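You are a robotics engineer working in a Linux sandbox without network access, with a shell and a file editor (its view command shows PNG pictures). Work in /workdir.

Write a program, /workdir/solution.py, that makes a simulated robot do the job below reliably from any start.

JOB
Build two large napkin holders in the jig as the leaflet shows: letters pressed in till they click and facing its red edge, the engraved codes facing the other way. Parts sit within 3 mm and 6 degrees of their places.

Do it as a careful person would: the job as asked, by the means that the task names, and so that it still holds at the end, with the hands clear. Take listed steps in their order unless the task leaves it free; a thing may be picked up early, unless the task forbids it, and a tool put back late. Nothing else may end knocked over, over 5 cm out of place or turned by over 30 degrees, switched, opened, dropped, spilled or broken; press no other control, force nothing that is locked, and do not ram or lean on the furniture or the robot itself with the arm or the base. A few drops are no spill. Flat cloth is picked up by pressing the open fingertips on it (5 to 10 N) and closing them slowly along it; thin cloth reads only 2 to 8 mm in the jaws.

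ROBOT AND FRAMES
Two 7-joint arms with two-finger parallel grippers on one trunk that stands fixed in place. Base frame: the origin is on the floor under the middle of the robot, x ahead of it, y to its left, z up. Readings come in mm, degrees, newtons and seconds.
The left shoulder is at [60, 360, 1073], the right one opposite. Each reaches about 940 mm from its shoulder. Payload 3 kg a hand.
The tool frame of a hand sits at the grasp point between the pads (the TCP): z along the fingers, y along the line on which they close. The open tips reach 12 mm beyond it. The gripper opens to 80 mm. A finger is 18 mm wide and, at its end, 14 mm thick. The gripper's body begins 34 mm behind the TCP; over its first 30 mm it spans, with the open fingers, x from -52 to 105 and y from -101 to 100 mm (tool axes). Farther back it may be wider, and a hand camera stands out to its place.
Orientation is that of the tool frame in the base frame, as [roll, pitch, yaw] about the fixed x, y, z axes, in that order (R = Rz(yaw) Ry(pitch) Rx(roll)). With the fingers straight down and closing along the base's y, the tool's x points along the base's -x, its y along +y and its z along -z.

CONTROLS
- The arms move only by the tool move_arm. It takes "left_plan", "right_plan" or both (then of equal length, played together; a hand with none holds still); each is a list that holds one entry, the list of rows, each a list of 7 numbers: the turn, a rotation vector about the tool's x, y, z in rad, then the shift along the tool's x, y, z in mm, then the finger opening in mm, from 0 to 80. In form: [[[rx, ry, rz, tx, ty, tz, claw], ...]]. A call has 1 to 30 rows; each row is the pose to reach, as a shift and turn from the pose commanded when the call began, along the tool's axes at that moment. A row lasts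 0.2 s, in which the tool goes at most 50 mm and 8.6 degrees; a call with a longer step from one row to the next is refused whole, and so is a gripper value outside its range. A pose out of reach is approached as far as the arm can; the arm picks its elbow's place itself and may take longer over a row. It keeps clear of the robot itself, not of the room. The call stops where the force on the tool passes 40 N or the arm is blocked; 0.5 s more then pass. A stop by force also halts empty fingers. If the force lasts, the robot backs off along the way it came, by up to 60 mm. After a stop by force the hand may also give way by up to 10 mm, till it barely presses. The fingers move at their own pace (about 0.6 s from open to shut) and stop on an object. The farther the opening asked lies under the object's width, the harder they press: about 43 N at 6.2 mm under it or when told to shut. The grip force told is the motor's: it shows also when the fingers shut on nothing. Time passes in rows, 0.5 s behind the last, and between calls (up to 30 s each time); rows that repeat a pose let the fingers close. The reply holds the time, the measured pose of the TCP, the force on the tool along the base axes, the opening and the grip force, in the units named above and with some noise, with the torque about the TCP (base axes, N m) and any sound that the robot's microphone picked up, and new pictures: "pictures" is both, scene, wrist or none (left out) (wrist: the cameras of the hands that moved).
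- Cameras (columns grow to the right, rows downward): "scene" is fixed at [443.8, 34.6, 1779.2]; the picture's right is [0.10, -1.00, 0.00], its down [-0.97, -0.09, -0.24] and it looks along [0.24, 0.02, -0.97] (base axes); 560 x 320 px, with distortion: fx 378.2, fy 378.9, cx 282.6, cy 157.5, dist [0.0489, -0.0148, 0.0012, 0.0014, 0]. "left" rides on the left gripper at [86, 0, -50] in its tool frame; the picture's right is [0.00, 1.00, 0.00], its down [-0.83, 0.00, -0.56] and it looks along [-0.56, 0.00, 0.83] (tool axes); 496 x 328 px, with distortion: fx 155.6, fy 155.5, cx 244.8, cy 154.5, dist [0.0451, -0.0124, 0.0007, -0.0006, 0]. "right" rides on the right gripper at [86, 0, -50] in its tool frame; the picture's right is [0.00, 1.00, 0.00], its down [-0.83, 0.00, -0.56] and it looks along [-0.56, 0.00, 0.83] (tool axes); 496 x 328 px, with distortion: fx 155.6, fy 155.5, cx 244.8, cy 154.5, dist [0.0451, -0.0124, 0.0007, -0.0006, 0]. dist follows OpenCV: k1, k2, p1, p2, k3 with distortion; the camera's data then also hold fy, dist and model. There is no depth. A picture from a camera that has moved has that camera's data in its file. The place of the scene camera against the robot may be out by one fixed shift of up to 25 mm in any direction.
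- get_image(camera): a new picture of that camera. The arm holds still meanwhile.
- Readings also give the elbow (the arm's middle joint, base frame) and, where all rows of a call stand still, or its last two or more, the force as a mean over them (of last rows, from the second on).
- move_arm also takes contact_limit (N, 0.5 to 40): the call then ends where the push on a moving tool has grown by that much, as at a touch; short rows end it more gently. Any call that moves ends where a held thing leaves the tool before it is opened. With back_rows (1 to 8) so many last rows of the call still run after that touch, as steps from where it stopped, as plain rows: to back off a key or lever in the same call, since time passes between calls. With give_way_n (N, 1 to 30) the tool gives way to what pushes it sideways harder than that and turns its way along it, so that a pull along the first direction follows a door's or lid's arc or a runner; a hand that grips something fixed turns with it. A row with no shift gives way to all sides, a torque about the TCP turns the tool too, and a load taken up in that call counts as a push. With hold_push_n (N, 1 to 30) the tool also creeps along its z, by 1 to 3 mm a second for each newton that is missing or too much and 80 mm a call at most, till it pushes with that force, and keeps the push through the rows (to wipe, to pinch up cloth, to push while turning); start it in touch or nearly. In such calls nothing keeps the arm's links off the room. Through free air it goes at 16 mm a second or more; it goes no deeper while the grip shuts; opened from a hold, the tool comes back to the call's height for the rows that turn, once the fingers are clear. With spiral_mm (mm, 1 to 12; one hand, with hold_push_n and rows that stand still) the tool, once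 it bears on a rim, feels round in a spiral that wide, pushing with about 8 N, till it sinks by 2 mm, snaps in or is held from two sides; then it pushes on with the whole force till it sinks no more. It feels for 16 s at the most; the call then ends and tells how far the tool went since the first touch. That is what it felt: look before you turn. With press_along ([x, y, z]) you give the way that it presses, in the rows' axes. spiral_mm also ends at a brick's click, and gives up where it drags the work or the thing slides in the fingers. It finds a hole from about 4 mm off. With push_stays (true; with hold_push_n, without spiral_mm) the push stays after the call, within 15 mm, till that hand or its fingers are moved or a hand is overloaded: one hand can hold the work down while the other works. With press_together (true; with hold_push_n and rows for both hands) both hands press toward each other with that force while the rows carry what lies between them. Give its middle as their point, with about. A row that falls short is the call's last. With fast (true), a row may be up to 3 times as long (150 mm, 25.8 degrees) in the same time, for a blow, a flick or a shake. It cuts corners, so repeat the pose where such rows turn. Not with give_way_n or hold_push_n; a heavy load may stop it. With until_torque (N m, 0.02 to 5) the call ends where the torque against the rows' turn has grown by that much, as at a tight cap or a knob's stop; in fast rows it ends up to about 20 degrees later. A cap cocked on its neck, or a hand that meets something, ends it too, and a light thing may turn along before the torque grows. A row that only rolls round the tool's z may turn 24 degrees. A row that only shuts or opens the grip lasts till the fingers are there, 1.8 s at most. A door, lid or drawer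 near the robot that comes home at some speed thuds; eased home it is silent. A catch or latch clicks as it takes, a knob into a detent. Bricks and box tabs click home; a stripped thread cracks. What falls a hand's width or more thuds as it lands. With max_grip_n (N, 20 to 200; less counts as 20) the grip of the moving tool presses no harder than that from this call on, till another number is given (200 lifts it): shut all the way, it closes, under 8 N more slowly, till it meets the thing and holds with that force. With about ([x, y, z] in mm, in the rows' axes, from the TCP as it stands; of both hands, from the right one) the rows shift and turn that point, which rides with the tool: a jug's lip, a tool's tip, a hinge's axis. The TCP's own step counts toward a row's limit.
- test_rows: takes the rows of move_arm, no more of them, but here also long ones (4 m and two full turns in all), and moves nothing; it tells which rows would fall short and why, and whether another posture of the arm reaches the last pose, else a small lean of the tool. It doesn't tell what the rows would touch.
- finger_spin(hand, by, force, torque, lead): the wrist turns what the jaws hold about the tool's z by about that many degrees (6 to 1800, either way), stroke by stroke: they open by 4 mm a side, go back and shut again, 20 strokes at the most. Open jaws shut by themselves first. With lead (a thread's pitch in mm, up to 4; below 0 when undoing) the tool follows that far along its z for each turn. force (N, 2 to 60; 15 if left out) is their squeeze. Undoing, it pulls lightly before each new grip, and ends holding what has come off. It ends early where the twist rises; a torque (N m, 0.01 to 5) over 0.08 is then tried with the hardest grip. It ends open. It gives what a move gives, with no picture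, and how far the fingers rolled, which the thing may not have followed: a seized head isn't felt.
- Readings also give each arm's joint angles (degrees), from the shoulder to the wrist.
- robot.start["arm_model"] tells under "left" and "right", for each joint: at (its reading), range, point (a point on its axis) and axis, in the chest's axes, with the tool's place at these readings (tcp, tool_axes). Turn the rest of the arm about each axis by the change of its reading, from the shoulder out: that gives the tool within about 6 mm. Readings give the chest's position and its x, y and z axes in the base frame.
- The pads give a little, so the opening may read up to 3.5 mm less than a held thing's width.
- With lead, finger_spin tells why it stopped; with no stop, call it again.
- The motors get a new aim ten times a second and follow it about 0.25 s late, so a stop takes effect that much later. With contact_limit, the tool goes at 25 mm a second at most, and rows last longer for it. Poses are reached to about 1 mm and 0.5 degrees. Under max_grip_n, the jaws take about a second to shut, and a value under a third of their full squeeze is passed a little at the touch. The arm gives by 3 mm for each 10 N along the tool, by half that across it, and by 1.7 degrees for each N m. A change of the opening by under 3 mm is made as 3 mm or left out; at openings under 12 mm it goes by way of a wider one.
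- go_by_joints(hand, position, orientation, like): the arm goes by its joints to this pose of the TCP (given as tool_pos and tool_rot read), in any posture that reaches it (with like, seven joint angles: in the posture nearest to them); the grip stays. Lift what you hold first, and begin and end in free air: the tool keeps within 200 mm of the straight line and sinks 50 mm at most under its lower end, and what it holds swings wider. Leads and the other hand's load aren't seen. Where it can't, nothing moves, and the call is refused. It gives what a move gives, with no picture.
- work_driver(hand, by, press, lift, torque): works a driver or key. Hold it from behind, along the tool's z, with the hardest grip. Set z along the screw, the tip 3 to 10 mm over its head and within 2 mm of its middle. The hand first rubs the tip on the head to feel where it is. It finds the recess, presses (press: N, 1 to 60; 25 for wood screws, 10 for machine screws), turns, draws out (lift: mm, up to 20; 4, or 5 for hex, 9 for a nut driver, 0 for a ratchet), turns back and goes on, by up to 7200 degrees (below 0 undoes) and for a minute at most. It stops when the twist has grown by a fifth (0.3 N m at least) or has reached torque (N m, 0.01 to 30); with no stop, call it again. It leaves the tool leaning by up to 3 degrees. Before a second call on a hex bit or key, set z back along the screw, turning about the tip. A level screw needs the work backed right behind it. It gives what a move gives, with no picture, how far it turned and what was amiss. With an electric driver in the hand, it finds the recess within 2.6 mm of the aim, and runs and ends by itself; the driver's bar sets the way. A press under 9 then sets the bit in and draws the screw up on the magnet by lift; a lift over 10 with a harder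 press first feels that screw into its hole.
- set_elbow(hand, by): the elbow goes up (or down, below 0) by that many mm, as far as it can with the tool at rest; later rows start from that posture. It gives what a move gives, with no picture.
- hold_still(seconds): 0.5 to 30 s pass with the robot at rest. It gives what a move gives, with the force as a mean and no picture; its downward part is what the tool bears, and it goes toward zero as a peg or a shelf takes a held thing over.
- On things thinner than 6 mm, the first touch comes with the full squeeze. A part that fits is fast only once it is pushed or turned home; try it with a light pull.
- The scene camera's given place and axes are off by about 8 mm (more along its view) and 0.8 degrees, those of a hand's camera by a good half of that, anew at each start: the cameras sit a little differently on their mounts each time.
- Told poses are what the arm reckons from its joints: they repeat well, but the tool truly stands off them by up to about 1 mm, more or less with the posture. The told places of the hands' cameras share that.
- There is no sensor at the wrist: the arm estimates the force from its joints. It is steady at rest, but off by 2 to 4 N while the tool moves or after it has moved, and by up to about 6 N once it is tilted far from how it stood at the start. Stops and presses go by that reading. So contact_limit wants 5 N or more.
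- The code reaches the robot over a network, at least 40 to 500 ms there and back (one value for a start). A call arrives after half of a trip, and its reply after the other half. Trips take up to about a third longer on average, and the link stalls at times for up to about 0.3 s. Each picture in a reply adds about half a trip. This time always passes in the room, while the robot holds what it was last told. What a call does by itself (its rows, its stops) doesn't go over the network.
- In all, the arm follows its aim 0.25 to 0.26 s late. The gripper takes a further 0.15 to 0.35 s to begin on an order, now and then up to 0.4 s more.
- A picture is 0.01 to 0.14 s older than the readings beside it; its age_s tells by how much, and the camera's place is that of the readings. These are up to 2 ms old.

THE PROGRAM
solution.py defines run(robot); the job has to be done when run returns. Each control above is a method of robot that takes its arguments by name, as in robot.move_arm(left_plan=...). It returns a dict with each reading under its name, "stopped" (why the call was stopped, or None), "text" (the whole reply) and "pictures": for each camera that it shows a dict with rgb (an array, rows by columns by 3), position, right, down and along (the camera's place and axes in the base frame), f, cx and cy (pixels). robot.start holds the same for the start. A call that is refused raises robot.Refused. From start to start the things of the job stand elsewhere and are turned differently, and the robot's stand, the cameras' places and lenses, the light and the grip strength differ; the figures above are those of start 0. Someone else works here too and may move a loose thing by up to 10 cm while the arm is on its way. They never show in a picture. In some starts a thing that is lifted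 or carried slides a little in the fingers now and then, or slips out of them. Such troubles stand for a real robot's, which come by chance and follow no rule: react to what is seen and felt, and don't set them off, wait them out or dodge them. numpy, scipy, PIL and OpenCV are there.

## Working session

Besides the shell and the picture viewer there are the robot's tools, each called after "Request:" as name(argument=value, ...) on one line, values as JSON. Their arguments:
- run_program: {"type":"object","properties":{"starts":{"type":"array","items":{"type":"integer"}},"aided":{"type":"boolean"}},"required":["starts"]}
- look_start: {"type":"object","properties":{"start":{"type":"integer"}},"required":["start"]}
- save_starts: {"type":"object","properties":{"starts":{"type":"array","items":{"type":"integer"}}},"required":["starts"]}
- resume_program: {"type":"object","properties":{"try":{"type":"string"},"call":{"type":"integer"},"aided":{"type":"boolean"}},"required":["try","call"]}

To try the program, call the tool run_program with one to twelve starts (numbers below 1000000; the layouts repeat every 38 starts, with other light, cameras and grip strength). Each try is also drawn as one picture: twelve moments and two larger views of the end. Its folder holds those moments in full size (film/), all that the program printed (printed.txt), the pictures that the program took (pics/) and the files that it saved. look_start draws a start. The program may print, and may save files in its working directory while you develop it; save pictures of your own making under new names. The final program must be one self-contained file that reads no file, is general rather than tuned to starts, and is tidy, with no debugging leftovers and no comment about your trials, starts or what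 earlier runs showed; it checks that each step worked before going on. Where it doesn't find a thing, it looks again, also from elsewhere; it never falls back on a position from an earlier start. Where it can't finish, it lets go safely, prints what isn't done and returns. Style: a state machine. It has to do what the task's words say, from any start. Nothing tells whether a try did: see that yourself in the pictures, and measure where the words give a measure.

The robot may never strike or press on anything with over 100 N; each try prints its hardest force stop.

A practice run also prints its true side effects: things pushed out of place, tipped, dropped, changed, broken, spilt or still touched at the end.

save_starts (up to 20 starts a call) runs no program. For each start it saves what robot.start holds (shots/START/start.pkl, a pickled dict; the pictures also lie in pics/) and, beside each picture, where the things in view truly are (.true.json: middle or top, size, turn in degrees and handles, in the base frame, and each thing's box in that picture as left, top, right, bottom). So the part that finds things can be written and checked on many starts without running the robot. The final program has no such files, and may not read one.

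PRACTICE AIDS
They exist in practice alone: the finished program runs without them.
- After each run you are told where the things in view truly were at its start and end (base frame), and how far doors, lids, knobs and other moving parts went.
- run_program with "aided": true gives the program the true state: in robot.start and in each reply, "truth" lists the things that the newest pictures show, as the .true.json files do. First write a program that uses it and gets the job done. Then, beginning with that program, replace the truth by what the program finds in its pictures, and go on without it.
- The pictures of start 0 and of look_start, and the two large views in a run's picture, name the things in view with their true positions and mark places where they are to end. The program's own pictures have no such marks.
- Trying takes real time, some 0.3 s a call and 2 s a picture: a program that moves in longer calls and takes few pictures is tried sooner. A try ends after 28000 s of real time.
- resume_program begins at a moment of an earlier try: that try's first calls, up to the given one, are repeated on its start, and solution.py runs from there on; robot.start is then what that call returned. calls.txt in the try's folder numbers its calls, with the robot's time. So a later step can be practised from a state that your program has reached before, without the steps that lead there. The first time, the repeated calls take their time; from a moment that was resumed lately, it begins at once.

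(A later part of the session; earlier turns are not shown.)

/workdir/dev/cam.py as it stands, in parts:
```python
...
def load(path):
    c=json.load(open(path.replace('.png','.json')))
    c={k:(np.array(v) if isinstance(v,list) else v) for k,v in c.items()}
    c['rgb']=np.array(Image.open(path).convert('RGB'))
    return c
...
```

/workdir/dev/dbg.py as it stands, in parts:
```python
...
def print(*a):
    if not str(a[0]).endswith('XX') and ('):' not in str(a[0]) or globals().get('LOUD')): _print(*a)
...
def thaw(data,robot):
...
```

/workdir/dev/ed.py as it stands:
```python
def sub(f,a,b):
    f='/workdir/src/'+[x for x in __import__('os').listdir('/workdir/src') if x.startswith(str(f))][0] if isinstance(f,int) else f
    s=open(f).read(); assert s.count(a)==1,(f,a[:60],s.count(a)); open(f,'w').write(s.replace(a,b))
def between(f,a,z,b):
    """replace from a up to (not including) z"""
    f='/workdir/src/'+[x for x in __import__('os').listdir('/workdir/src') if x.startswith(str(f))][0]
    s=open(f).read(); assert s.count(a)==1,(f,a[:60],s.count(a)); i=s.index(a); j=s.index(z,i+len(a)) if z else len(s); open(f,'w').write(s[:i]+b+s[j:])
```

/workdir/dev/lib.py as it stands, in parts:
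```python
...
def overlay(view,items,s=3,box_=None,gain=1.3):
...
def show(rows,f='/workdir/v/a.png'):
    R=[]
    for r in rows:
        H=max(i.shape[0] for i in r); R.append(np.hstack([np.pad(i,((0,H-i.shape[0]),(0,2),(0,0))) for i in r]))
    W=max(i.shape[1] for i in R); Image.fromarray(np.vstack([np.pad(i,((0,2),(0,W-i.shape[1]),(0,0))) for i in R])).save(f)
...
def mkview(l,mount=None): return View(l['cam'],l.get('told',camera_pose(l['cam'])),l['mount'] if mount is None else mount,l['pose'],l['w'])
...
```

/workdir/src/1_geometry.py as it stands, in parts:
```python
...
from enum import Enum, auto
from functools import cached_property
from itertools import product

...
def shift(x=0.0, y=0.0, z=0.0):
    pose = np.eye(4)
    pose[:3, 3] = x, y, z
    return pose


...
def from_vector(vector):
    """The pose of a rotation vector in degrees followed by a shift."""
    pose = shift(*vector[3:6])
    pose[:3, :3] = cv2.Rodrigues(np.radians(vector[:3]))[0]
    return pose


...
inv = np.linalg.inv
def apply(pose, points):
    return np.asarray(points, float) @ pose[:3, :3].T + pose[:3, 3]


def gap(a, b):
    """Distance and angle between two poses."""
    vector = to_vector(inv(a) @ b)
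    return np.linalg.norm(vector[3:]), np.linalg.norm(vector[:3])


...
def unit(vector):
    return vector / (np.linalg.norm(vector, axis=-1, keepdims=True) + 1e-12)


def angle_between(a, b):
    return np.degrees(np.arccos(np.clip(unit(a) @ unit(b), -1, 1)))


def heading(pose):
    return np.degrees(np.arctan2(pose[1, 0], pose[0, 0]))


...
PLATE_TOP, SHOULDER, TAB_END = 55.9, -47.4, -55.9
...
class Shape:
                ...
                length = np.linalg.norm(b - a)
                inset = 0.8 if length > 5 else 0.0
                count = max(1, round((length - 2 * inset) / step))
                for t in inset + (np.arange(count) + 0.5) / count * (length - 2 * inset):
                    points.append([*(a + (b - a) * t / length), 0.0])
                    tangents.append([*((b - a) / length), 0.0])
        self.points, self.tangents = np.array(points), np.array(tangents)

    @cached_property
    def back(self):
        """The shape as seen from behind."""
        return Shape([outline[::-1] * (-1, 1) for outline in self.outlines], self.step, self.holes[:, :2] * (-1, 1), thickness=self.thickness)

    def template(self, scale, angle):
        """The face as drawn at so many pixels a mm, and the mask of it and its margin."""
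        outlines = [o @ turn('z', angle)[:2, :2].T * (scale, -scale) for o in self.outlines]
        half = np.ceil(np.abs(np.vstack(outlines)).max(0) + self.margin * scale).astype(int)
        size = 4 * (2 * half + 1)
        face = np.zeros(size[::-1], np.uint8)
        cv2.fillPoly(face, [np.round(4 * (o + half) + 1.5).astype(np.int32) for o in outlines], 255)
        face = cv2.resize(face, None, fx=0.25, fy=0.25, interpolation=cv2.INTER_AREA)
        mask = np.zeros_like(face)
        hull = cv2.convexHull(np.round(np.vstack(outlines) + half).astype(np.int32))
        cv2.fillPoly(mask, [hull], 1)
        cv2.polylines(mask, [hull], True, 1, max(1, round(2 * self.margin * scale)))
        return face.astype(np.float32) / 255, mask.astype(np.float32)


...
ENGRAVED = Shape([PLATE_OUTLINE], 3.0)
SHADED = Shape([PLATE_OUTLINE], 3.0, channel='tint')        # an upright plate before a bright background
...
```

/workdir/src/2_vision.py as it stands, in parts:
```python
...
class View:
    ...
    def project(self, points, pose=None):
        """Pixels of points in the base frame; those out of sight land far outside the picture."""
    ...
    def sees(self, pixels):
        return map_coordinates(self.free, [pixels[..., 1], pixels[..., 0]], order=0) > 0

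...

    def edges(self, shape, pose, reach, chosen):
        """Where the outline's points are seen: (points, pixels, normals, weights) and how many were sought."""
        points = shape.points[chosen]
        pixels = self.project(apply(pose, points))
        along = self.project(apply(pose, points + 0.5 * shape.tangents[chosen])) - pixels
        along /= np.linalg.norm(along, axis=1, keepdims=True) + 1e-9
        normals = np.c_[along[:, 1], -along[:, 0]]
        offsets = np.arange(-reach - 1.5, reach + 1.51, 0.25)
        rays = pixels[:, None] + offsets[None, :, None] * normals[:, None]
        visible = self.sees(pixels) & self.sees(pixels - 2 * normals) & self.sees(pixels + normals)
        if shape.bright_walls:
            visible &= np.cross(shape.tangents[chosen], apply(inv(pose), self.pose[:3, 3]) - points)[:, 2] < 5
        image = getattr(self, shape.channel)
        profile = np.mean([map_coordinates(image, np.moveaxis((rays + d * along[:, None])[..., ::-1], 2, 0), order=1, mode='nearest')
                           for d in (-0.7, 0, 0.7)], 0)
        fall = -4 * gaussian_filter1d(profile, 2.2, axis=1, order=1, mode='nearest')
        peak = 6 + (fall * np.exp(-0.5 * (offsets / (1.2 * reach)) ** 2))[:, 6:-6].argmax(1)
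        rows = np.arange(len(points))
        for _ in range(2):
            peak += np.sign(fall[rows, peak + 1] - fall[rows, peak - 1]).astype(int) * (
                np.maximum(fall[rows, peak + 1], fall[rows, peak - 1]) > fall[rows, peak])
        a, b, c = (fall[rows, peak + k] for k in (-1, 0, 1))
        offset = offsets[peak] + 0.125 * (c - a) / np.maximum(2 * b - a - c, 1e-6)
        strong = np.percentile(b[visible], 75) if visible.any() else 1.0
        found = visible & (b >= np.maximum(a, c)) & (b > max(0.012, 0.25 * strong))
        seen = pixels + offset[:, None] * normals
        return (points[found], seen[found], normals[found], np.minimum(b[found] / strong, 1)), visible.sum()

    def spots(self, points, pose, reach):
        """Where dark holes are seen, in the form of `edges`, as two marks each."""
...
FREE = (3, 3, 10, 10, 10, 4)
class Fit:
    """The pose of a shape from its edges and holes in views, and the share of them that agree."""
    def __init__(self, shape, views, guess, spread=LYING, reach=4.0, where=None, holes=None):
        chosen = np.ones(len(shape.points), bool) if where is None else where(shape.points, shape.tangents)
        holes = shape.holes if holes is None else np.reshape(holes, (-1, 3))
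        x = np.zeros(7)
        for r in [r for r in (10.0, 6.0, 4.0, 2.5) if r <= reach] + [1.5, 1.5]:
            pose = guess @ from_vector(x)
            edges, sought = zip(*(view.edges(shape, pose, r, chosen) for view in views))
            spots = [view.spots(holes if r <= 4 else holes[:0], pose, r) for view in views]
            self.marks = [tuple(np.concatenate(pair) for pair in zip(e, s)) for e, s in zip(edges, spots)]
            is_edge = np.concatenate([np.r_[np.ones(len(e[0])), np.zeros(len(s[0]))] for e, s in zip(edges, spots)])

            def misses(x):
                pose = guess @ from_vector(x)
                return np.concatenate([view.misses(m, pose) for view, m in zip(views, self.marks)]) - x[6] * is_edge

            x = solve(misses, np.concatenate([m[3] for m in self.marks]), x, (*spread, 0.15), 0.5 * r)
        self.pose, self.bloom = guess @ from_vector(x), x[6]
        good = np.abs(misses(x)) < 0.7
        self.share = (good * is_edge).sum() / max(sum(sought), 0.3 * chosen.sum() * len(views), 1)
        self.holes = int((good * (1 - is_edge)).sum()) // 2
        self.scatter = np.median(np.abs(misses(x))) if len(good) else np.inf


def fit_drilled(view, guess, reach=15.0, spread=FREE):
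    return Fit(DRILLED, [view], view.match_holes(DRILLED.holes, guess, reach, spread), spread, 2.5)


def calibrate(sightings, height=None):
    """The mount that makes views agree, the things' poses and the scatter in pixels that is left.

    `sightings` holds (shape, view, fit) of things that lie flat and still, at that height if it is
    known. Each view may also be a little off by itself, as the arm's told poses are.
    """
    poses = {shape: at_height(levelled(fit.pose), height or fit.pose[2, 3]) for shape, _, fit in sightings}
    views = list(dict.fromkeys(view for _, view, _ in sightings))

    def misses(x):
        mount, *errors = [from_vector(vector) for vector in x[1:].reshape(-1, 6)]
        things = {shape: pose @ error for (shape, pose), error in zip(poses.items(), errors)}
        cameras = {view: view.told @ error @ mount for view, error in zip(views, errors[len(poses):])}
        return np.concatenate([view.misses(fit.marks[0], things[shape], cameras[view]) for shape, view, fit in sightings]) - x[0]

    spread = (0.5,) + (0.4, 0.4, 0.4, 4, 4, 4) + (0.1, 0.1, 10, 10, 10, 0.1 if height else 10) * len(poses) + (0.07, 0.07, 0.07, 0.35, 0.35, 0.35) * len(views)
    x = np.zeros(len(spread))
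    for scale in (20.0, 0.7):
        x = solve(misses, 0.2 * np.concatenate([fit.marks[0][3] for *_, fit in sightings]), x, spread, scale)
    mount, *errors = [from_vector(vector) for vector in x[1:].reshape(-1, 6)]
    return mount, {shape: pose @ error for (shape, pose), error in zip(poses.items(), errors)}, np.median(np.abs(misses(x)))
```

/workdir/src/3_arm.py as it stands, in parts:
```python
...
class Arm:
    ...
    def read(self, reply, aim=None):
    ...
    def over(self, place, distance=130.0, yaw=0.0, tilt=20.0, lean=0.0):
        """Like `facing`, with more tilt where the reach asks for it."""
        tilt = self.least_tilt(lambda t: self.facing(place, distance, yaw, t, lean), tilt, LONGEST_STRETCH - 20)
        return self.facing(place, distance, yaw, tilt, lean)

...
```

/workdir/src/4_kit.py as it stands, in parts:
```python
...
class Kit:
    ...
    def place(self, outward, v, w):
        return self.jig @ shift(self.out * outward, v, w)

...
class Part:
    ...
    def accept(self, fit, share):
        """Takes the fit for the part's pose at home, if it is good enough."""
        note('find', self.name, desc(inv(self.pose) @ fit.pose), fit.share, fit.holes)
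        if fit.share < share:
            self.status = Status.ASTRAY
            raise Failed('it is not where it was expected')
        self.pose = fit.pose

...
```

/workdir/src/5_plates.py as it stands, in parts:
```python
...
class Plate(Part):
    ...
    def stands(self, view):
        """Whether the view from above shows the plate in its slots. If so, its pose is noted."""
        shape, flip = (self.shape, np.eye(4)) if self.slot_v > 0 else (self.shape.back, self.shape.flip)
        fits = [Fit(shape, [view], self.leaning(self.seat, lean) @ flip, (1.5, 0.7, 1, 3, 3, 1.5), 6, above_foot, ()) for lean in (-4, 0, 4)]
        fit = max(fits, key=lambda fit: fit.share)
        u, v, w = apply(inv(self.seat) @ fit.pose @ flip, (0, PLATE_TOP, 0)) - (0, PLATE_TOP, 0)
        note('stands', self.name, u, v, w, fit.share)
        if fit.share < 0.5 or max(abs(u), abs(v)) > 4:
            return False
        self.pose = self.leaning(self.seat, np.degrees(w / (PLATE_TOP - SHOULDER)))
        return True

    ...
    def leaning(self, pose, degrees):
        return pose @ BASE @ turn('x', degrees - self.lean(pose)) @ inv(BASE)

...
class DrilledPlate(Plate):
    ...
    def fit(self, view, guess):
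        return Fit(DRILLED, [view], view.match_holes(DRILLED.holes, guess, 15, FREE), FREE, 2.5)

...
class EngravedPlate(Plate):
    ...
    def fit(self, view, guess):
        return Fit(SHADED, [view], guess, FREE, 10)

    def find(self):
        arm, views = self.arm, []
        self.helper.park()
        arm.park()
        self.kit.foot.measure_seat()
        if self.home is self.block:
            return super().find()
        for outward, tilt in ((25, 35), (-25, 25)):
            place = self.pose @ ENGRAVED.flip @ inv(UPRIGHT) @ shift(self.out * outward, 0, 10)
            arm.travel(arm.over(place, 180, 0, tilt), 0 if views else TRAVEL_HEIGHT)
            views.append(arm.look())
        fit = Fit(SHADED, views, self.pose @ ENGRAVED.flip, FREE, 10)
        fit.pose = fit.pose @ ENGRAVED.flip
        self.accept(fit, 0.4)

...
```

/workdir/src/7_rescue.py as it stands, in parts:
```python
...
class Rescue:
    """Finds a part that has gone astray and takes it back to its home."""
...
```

```bash
cd /workdir; cat > /tmp/e.py <<'EOF'
exec(open('/workdir/dev/ed.py').read())
# two-sided fits
between(1,"    @cached_property\n    def back(self):","    def template(self","")
sub(1,"from functools import cached_property\n","")
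sub(2,'''        points = shape.points[chosen]
        pixels = self.project(apply(pose, points))''','''        behind = self.facing(shape, pose) < 0
        points = shape.points[chosen] - (0, 0, shape.thickness * behind)
        pixels = self.project(apply(pose, points))''')
sub(2,"normals = np.c_[along[:, 1], -along[:, 0]]\n","normals = np.c_[along[:, 1], -along[:, 0]] * (-1 if behind else 1)\n")
sub(2,"    def edges(self, shape, pose, reach, chosen):",'''    def facing(self, shape, pose):
        """How squarely the camera sees the shape's face, or below zero its back."""
        return unit(apply(inv(pose), self.pose[:3, 3]) + (0, 0, shape.thickness / 2))[2]

    def edges(self, shape, pose, reach, chosen):''')
sub(2,"spots = [view.spots(holes if r <= 4 else holes[:0], pose, r) for view in views]",
      "spots = [view.spots(holes[:len(holes) * (r <= 4)] - (0, 0, shape.thickness * (view.facing(shape, pose) < 0)), pose, r) for view in views]")
between(2,"def fit_drilled(view","def calibrate(sightings","")
sub(5,'''        shape, flip = (self.shape, np.eye(4)) if self.slot_v > 0 else (self.shape.back, self.shape.flip)
        fits = [Fit(shape, [view], self.leaning(self.seat, lean) @ flip, (1.5''','''        fits = [Fit(self.shape, [view], self.leaning(self.seat, lean), (1.5''')
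sub(5,"apply(inv(self.seat) @ fit.pose @ flip, (0, PLATE_TOP, 0))","apply(inv(self.seat) @ fit.pose, (0, PLATE_TOP, 0))")
sub(5,'''        fit = Fit(SHADED, views, self.pose @ ENGRAVED.flip, FREE, 10)
        fit.pose = fit.pose @ ENGRAVED.flip
        self.accept(fit, 0.4)''','''        self.accept(Fit(SHADED, views, self.pose, FREE, 10), 0.4)''')
EOF
python3 /tmp/e.py; cat > dev/idn.py <<'EOF'
def yellowness(view, bare, parts):
    """Evidence of a loose part in each pixel: 1 for its colour, -1 for others and 0 where there is no telling.
    `bare` are points on the white table, and `parts` are the parts whose places are known."""
    rgb, pixels = cv2.GaussianBlur(view.rgb, (0, 0), 0.6), view.project(bare)
    columns, rows = np.round(pixels[view.sees(pixels)]).astype(int).T
    red, green, blue = np.moveaxis(rgb / np.median(rgb[rows, columns], 0) + 0.01, 2, 0)
    warm, pale = np.log(red / green), np.log(green / blue)
    yellow = np.clip(np.min([(pale - 0.1) / 0.2, (pale - 1.55 * warm) / 0.12, (green - 0.2) / 0.15, (warm + 0.05) / 0.06], 0), 0, 1)
    known = np.zeros_like(view.free)
    for part in parts:
        for w in (0, -part.shape.thickness):
            outline = view.project(apply(part.pose, [(u, v, w) for u, v in part.shape.outlines[0]]))
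            if outline.min() > -900:
                cv2.fillPoly(known, [np.round(outline).astype(np.int32)], 1)
    return np.where(cv2.dilate(known, np.ones((7, 7))), np.minimum(2 * yellow - 1, 0), 2 * yellow - 1).astype(np.float32) * view.free


def covering(shape, views, maps, point, reach, rng):
    """Poses near the point at which the shape covers the most evidence in the views, best first."""
    scale = 5 / np.sqrt(shape.half.prod())
    face = shape.template(scale, 0)[0]
    inside = (np.argwhere(face > 0.6) - np.array(face.shape) // 2)[:, ::-1] * (1, -1) / scale

    def score(turns, middles):
        axes, total = turns.as_matrix(), 0
        spread = np.einsum('nij,kj->nki', axes[..., :2], inside)
        for view, image in zip(views, maps):
            facing = (axes[..., 2] * unit(view.pose[:3, 3] - middles)).sum(1)
            pixels = view.project(spread + (middles + axes[..., 2] * np.sign(facing)[:, None] * shape.thickness / 2)[:, None])
            total = total + np.abs(facing) * cv2.remap(image, pixels.astype(np.float32), None, cv2.INTER_LINEAR).mean(1)
        return total

    turns, middles = Rotation.random(20000, random_state=rng), point + rng.uniform(-1, 1, (20000, 3)) * (reach, reach, 0.6 * reach)
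    scores = score(turns, middles)
    for count, size in zip(np.geomspace(1500, 80, 70).astype(int), np.geomspace(1, 0.08, 70)):
        best = np.argsort(-scores)[:count]
        turns, middles, scores = turns[best], middles[best], scores[best]
        new = Rotation.from_rotvec(rng.normal(0, 0.25 * size, (count, 3))) * turns, middles + rng.normal(0, 0.7 * size / scale, (count, 3))
        better = (gains := score(*new)) > scores
        turns = Rotation.from_quat(np.where(better[:, None], new[0].as_quat(), turns.as_quat()))
        middles, scores = np.where(better[:, None], new[1], middles), np.maximum(gains, scores)
    poses = []
    for k in np.argsort(-scores):
        pose = from_vector(np.r_[turns[k].as_rotvec(degrees=True), middles[k]]) @ shift(0, 0, shape.thickness / 2)
        if all(gap(pose, other)[1] > 25 or gap(pose, other)[0] > shape.half.min() for other, _ in poses):
            poses.append((pose, scores[k]))
    return poses[:4]
EOF
cat > dev/b8.py <<'EOF'
exec(open('/workdir/dev/lib.py').read()); exec(open('/workdir/dev/idn.py').read())
import time
SETS=pickle.load(open('/workdir/dev/sets.pkl','rb'))
rows=[]; rng=np.random.default_rng(0)
ks=[int(a) for a in sys.argv[1:]] or range(len(SETS))
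for k in ks:
    s=SETS[k]; t=s['truth']
    if not s['closes']: continue
    job=thaw(s['job'],None); part=job.parts[s['part']]; r=Rescue(part,job.kits,job.parts); shape=part.shape
    bare=np.array([kit.place(u,v,-8)[:3,3] for kit in job.kits for u in range(5,440,15) for v in range(-265,110,15)]); bare=bare[r.relief.over(bare,True)>-1]
    views=[mkview(l) for l in s['closes']]; maps=[yellowness(v,bare,r.others) for v in views]; t0=time.time()
    poses=covering(shape,views,maps,np.array(t['centre'])+rng.uniform(-8,8,3)*(1,1,.5),15 if shape.half[0]<30 else 40,rng); t1=time.time()
    fits=[]
    for pose,sc in poses:
        vs=[v for v in views if abs(v.facing(shape,pose))>0.3] or views
        f=Fit(shape,vs,pose,(8,8,8,3,3,3),4); f.sc=sc; f.n=len(vs); fits.append(f)
    def D(p): return '%s y%.0f t%.0f'%((apply(p,(0,0,-shape.thickness/2))-t['centre']).round(0),heading(p),angle_between(p[:3,2],np.array([0,0,1.])))
    print(k,t['name'][-5:],'y%.0f t%.0f'%(t['yaw'],t['tilt']),'%.1fs'%(t1-t0),' | '.join('%.2f/%.2f %s'%(f.sc,f.share,D(f.pose)) for f in fits[:3]))
    if len(ks)<9:
        f=max(fits,key=lambda f:f.share); row=[]
        for v,m in zip(views,maps):
            c=v.project(np.array(t['centre'],float)).astype(int); h=45 if shape.half[0]<30 else 90; sl=lambda im,s:np.pad(im,((h*s,h*s),(h*s,h*s),(0,0)))[c[1]*s:(c[1]+2*h)*s,c[0]*s:(c[0]+2*h)*s]; z=90//h
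            row+=[sl(overlay(v,[(shape,f.pose)],z),z),sl(np.dstack([cv2.resize(((m+1)*127).astype(np.uint8),None,fx=z,fy=z)]*3),z)]
        rows.append(row)
if rows: show(rows)
EOF
python3 dev/b8.py 2>&1 | sed 's/\[ */[/g; s/\. / /g; s/\.\]/]/g; s/  */ /g' | cut -c1-170
```

```text
0 eight y-90 t90 1.0s -0.11/0.12 [12 -2 -17] y74 t66 | -0.12/0.09 [15 -11 -16] y62 t72 | -0.12/0.17 [4 -3 -1] y74 t117
1 five y160 t180 0.9s 1.63/0.92 [-1 -1 -3] y158 t155
2 eight y-176 t90 1.0s -0.07/0.03 [17 -3 -10] y71 t38 | -0.07/0.05 [3 -7 -7] y43 t28 | -0.07/0.08 [22 -5 -16] y108 t144
3 ter n y-92 t0 1.2s 3.44/0.98 [0 -0 3] y-92 t0 | 3.44/0.98 [0 -0 3] y88 t0
4 five y-71 t180 1.0s -0.07/0.26 [-5 -1 -8] y-61 t148 | -0.08/0.16 [-7 0 -6] y39 t30 | -0.08/0.14 [-6 3 -8] y-79 t31
5 eight y-156 t41 1.1s 2.76/0.10 [24 -12 2] y133 t8 | 2.75/0.17 [22 -14 7] y-54 t165 | 2.64/0.18 [20 -19 3] y-108 t8
6 ter n y-62 t27 1.4s 3.11/0.94 [-1 -0 3] y118 t27 | 3.09/0.94 [-1 -0 3] y-62 t27
7 eight y97 t136 0.8s 2.55/0.94 [-1 2 -2] y-84 t44 | 2.51/0.94 [-1 2 -2] y96 t136 | 2.38/0.61 [-1 2 -2] y-87 t135
8 eight y-83 t33 1.1s 0.00/0.00 [17 -10 8] y-62 t34 | 0.00/0.00 [9 -14 6] y125 t154 | 0.00/0.00 [18 -6 8] y117 t155
9 ter k y-121 t12 1.2s 2.26/0.98 [-0 0 2] y-121 t12 | 2.19/0.57 [-0 0 1] y-121 t169
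10 ter n y-123 t10 1.5s 2.54/0.97 [0 0 2] y-123 t10 | 2.51/0.97 [0 0 2] y57 t10
12 eight y29 t180 0.9s 1.58/0.98 [0 -0 -3] y-151 t0 | 1.57/0.98 [0 -0 -3] y29 t180 | 1.50/0.68 [0 -0 -3] y28 t0
13 five y-50 t0 1.0s 0.48/0.98 [-0 0 2] y-50 t1 | 0.29/0.42 [-0 1 2] y130 t2 | 0.27/0.10 [25 19 -2] y-81 t108
14 eight y-58 t75 1.1s 2.99/0.97 [-14 -17 -11] y32 t180 | 2.82/0.68 [-14 -17 -11] y35 t4 | 2.81/0.68 [-14 -17 -11] y-145 t176
15 ter k y-51 t18 1.0s 2.62/0.90 [-0 0 2] y-51 t18 | 2.62/0.60 [-0 0 2] y-51 t161
16 plate y-90 t87 1.3s 0.95/0.55 [-0 -0 1] y-90 t86 | 0.93/0.55 [-0 -0 1] y90 t94 | 0.92/0.57 [0 -0 10] y90 t86
17 ter n y-123 t10 1.1s 3.22/0.88 [0 0 2] y-124 t10 | 3.20/0.88 [0 0 2] y56 t10
18 five y-147 t27 0.8s 2.14/0.94 [0 -0 2] y-147 t29 | 1.78/0.41 [1 -0 2] y32 t29
19 eight y-139 t147 0.9s 0.92/0.89 [1 0 -2] y-140 t146 | 0.91/0.89 [1 0 -2] y40 t34 | 0.83/0.63 [1 1 -2] y-137 t35
20 five y-60 t180 0.9s -0.15/0.27 [-1 5 -1] y52 t33 | -0.16/0.21 [6 -0 -2] y-26 t145 | -0.16/0.24 [3 4 -6] y61 t129
21 ter k y-87 t14 1.0s 2.69/0.88 [0 -0 2] y-87 t15 | 2.62/0.61 [0 -1 2] y-86 t164
22 ter n y-68 t22 1.2s 2.18/0.88 [1 -1 2] y112 t22 | 2.18/0.88 [1 -1 2] y-68 t22 | 2.08/0.55 [1 -1 3] y112 t158
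23 five y97 t180 0.7s 2.52/0.98 [-0 1 -2] y96 t179 | 2.10/0.41 [0 0 -2] y-83 t180 | 2.09/0.98 [-0 1 -2] y97 t179
24 eight y-72 t0 0.9s 3.06/0.96 [-0 1 2] y-71 t0 | 3.04/0.96 [-0 1 2] y109 t180 | 2.98/0.63 [-0 1 2] y-73 t179
25 foot y-93 t16 1.6s 3.09/0.89 [0 -1 0] y-93 t16 | 3.06/0.89 [0 -1 0] y87 t164 | 3.05/0.89 [0 -1 0] y-93 t164
26 plate y-89 t0 1.3s 3.70/0.20 [19 -12 -67] y-90 t159 | 3.69/0.20 [17 -11 -63] y90 t8 | 3.68/0.11 [7 -6 -51] y89 t159
28 ter n y-122 t11 1.6s 2.55/0.99 [-0 1 3] y-122 t11 | 2.54/0.99 [-0 1 3] y58 t11
29 ter n y-10 t4 1.4s -0.00/0.06 [0 -13 -8] y-154 t125 | -0.00/0.06 [7 -5 -8] y173 t24 | -0.00/0.11 [13 4 -8] y-11 t136
30 foot y-90 t0 1.6s 3.25/0.98 [0 0 1] y90 t0 | 3.17/0.98 [0 0 1] y-90 t180 | 3.11/0.98 [0 0 1] y-90 t0
31 plate y90 t90 1.2s -0.02/0.38 [-60 49 -50] y104 t104 | -0.02/0.23 [-67 2 -41] y-45 t101 | -0.03/0.14 [-54 16 -28] y116 t83
33 foot y-100 t14 1.6s 2.72/0.59 [-0 1 2] y80 t165 | 2.71/0.30 [-1 4 -10] y80 t7 | 2.69/0.30 [-1 3 -7] y-100 t178
34 plate y91 t90 1.7s 0.35/0.46 [3 -1 2] y91 t87 | 0.31/0.51 [3 -0 1] y-89 t93 | 0.30/0.41 [1 -0 9] y-89 t89
35 plate y-86 t0 1.5s 2.22/0.12 [10 -0 -36] y96 t22 | 2.22/0.15 [9 -2 -34] y-90 t153 | 2.20/0.20 [6 -5 -26] y-91 t28
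36 ter n y-46 t0 1.4s 3.43/0.92 [-0 0 3] y134 t0 | 3.42/0.92 [-0 0 3] y-46 t0
37 eight y89 t90 1.1s 0.28/0.15 [11 1 -17] y-89 t15 | 0.27/0.39 [7 -0 -8] y-180 t40 | 0.26/0.30 [1 1 -8] y-90 t156
38 eight y-173 t24 1.1s -0.21/0.12 [19 9 -7] y-77 t134 | -0.21/0.09 [17 11 -7] y-167 t129 | -0.22/0.17 [23 -5 -15] y114 t36
39 eight y25 t90 1.1s 0.28/0.87 [-1 3 -2] y29 t90 | 0.25/0.87 [-1 3 -2] y-150 t90 | 0.20/0.66 [-1 2 -1] y4 t87
40 eight y-30 t180 1.0s 2.11/0.82 [0 0 -3] y150 t1 | 2.10/0.82 [0 0 -3] y-30 t179 | 2.04/0.58 [-0 0 -3] y-29 t2
41 five y-143 t17 1.1s 0.05/0.34 [14 -18 7] y40 t37 | 0.05/0.08 [1 -17 11] y-43 t81 | 0.05/0.04 [2 -19 8] y170 t32
42 ter k y-170 t20 1.1s 2.30/0.96 [-1 -1 2] y-170 t20 | 2.22/0.52 [-1 -1 2] y-170 t160 | 2.11/0.50 [-1 -1 1] y-170 t160
43 plate y90 t90 1.5s 0.41/0.49 [4 -1 0] y90 t87 | 0.39/0.37 [6 -1 -2] y-90 t92 | 0.38/0.45 [4 -1 9] y90 t93
```

```bash
cd /workdir; wc -l src/*.py dev/dbg.py; cat src/1_geometry.py
```

```text
  176 src/1_geometry.py
  250 src/2_vision.py
  273 src/3_arm.py
  230 src/4_kit.py
  287 src/5_plates.py
  232 src/6_chars.py
  275 src/7_rescue.py
  138 src/8_job.py
   81 dev/dbg.py
 1942 total
"""Builds two napkin holders in the jig, each kit with the arm on its side.

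Lengths are in mm and angles in degrees. Poses are 4 x 4 matrices. The frame of a part has u to
the right and v upward as one reads it, and w out of its face, in which the origin lies. The
jig's frame has u to the right, v away from the red edge and w up from the pockets' floor.
"""
from dataclasses import dataclass
from enum import Enum, auto
from itertools import product

import cv2
import numpy as np
from scipy.ndimage import gaussian_filter1d, map_coordinates
from scipy.optimize import least_squares
from scipy.spatial.distance import cdist
from scipy.spatial.transform import Rotation


# ---------------------------------------------------------------- poses

def shift(x=0.0, y=0.0, z=0.0):
    pose = np.eye(4)
    pose[:3, 3] = x, y, z
    return pose


def turn(axes, degrees):
    pose = np.eye(4)
    pose[:3, :3] = Rotation.from_euler(axes, degrees, degrees=True).as_matrix()
    return pose


def from_vector(vector):
    """The pose of a rotation vector in degrees followed by a shift."""
    pose = shift(*vector[3:6])
    pose[:3, :3] = cv2.Rodrigues(np.radians(vector[:3]))[0]
    return pose


def to_vector(pose):
    return np.r_[Rotation.from_matrix(pose[:3, :3]).as_rotvec(degrees=True), pose[:3, 3]]


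inv = np.linalg.inv


def apply(pose, points):
    return np.asarray(points, float) @ pose[:3, :3].T + pose[:3, 3]


def gap(a, b):
    """Distance and angle between two poses."""
    vector = to_vector(inv(a) @ b)
    return np.linalg.norm(vector[3:]), np.linalg.norm(vector[:3])


def raised(pose, by):
    return shift(z=by) @ pose


def at_height(pose, z):
    return raised(pose, z - pose[2, 3])


def placed(pose, point):
    return shift(*point - pose[:3, 3]) @ pose


def unit(vector):
    return vector / (np.linalg.norm(vector, axis=-1, keepdims=True) + 1e-12)


def angle_between(a, b):
    return np.degrees(np.arccos(np.clip(unit(a) @ unit(b), -1, 1)))


def heading(pose):
    return np.degrees(np.arctan2(pose[1, 0], pose[0, 0]))


def levelled(pose):
    return shift(*pose[:3, 3]) @ turn('z', heading(pose))


# ---------------------------------------------------------------- the parts

THICKNESS = 5.5                 # plates and characters
PIN_LENGTH = 4.5
FOOT_THICKNESS, FOOT_WIDTH = 9.0, 58.0
SLOT_U, SLOT_V, TAB_WIDTH = 42.0, 22.3, 27.0
PLATE_TOP, SHOULDER, TAB_END = 55.9, -47.4, -55.9
POCKET_U, FENCE_HEIGHT = 95.0, 5.0


def box(u, v, width, height):
    """A rectangle, clockwise."""
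    return [(u + a * width / 2, v + b * height / 2) for a, b in ((-1, 1), (1, 1), (1, -1), (-1, -1))]


def oval(u, v, half_width, half_height):
    """An ellipse, counter-clockwise."""
    return [(u + half_width * np.cos(a), v + half_height * np.sin(a)) for a in np.arange(12) * np.pi / 6]


def mirrored(half):
    """A clockwise outline from its right half."""
    return list(half) + [(-u, v) for u, v in reversed(half)]


class Shape:
    """A flat face: bright inside its clockwise outlines and dark inside the others.

    `channel` names the colour that it is bright in. With `bright_walls` its sides have that
    colour too, so that only the edges which face away from a camera tell where it is.
    """

    def __init__(self, outlines, step, holes=(), margin=4.0, channel='wood', bright_walls=False, thickness=THICKNESS):
        self.outlines = [np.array(outline, float) for outline in outlines]
        self.holes = np.array([(u, v, 0.0) for u, v in holes]).reshape(-1, 3)
        self.half = np.abs(np.vstack(self.outlines)).max(0)
        self.step, self.margin, self.channel, self.bright_walls = step, margin, channel, bright_walls
        self.thickness = thickness
        self.flip = shift(0, 0, -thickness) @ turn('y', 180)        # from the face's frame to the back's, and back
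        points, tangents = [], []
        for outline in self.outlines:
            for a, b in zip(outline, np.roll(outline, -1, 0)):
                length = np.linalg.norm(b - a)
                inset = 0.8 if length > 5 else 0.0
                count = max(1, round((length - 2 * inset) / step))
                for t in inset + (np.arange(count) + 0.5) / count * (length - 2 * inset):
                    points.append([*(a + (b - a) * t / length), 0.0])
                    tangents.append([*((b - a) / length), 0.0])
        self.points, self.tangents = np.array(points), np.array(tangents)

    def template(self, scale, angle):
        """The face as drawn at so many pixels a mm, and the mask of it and its margin."""
        outlines = [o @ turn('z', angle)[:2, :2].T * (scale, -scale) for o in self.outlines]
        half = np.ceil(np.abs(np.vstack(outlines)).max(0) + self.margin * scale).astype(int)
        size = 4 * (2 * half + 1)
        face = np.zeros(size[::-1], np.uint8)
        cv2.fillPoly(face, [np.round(4 * (o + half) + 1.5).astype(np.int32) for o in outlines], 255)
        face = cv2.resize(face, None, fx=0.25, fy=0.25, interpolation=cv2.INTER_AREA)
        mask = np.zeros_like(face)
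        hull = cv2.convexHull(np.round(np.vstack(outlines) + half).astype(np.int32))
        cv2.fillPoly(mask, [hull], 1)
        cv2.polylines(mask, [hull], True, 1, max(1, round(2 * self.margin * scale)))
        return face.astype(np.float32) / 255, mask.astype(np.float32)


PLATE_OUTLINE = mirrored([(63, PLATE_TOP), (69, 54.3), (73.4, 49.9), (75, 43.9), (75, SHOULDER),
                          (55.5, SHOULDER), (55.5, TAB_END), (28.5, TAB_END), (28.5, SHOULDER)])
DRILLED = Shape([PLATE_OUTLINE], 3.0, holes=[
    (-35.75, 49.1), (-5.9, 0.25), (1.85, 49.1), (36.8, 0.15), (-26.15, -9.3),
    (-20.15, -32.45), (-8.75, -8.85), (4.2, -31.65), (18.85, -9.3), (24.85, -32.45)])
ENGRAVED = Shape([PLATE_OUTLINE], 3.0)
SHADED = Shape([PLATE_OUTLINE], 3.0, channel='tint')        # an upright plate before a bright background
FOOT = Shape([box(0, 0, 150, FOOT_WIDTH)] + [
    box(a * SLOT_U, b * SLOT_V, 27.2, 5.6)[::-1] for a in (-1, 1) for b in (-1, 1)], 2.5, thickness=FOOT_THICKNESS)
FENCES = Shape([fence for a in (-1, 1) for b in (-1, 1) for fence in (
    box(a * 63.6, b * 33.5, 23.4, 6.4), box(a * 79.7, b * 24.5, 6.2, 24.6))], 2.5, bright_walls=True)
RED_EDGE = Shape([box(0, 0, 378, 11.6)], 4.0, margin=8.0, channel='red')
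PIN = Shape([mirrored([(0.5, 2.25), (1.4, 0.6), (1.4, -2.25)])], 0.6, margin=1.5)
LETTER_K = Shape([[(-17.3, 26.2), (-4.9, 26.2), (-4.9, 7.2), (4.1, 26.2), (17.0, 26.2), (5.4, 2.6),
                   (17.3, -26.3), (4.1, -26.3), (-3.0, -8.0), (-4.9, -11.8), (-4.9, -26.3),
                   (-17.3, -26.3)]], 1.2)
LETTER_N = Shape([[(-19.3, 26.2), (-3.8, 26.2), (5.3, -1.5), (5.3, 26.2), (19.3, 26.2), (19.3, -26.2),
                   (3.8, -26.2), (-5.3, 1.5), (-5.3, -26.2), (-19.3, -26.2)]], 1.2)
DIGIT_5 = Shape([[(-10.0, 13.85), (9.0, 13.85), (9.0, 9.3), (-3.75, 9.3), (-3.75, 3.3), (-1.1, 4.0),
                  (1.8, 4.1), (5.3, 3.4), (8.2, 1.2), (9.8, -1.9), (10.1, -4.9), (9.7, -8.0),
                  (7.6, -11.3), (4.3, -13.3), (0.3, -13.9), (-4.0, -13.3), (-7.1, -11.6), (-9.2, -8.9),
                  (-9.8, -6.0), (-4.2, -5.9), (-2.6, -8.2), (0.1, -9.3), (2.8, -8.0), (4.2, -4.8),
                  (2.9, -1.6), (0.4, -0.5), (-2.2, -1.2), (-4.1, -2.8), (-10.0, -2.8)]], 1.0)
DIGIT_8 = Shape([mirrored([(1.5, 13.85), (4.15, 13.35), (7.4, 11.45), (9.3, 8.7), (9.65, 5.6), (8.9, 3.05),
                           (7.1, 0.7), (9.2, -1.85), (10.2, -5.45), (9.45, -8.9), (7.4, -11.65),
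                           (4.3, -13.35), (1.5, -13.85)]),
                 oval(0, 5.9, 3.55, 3.3), oval(0, -5.2, 3.85, 4.05)], 1.0)
```

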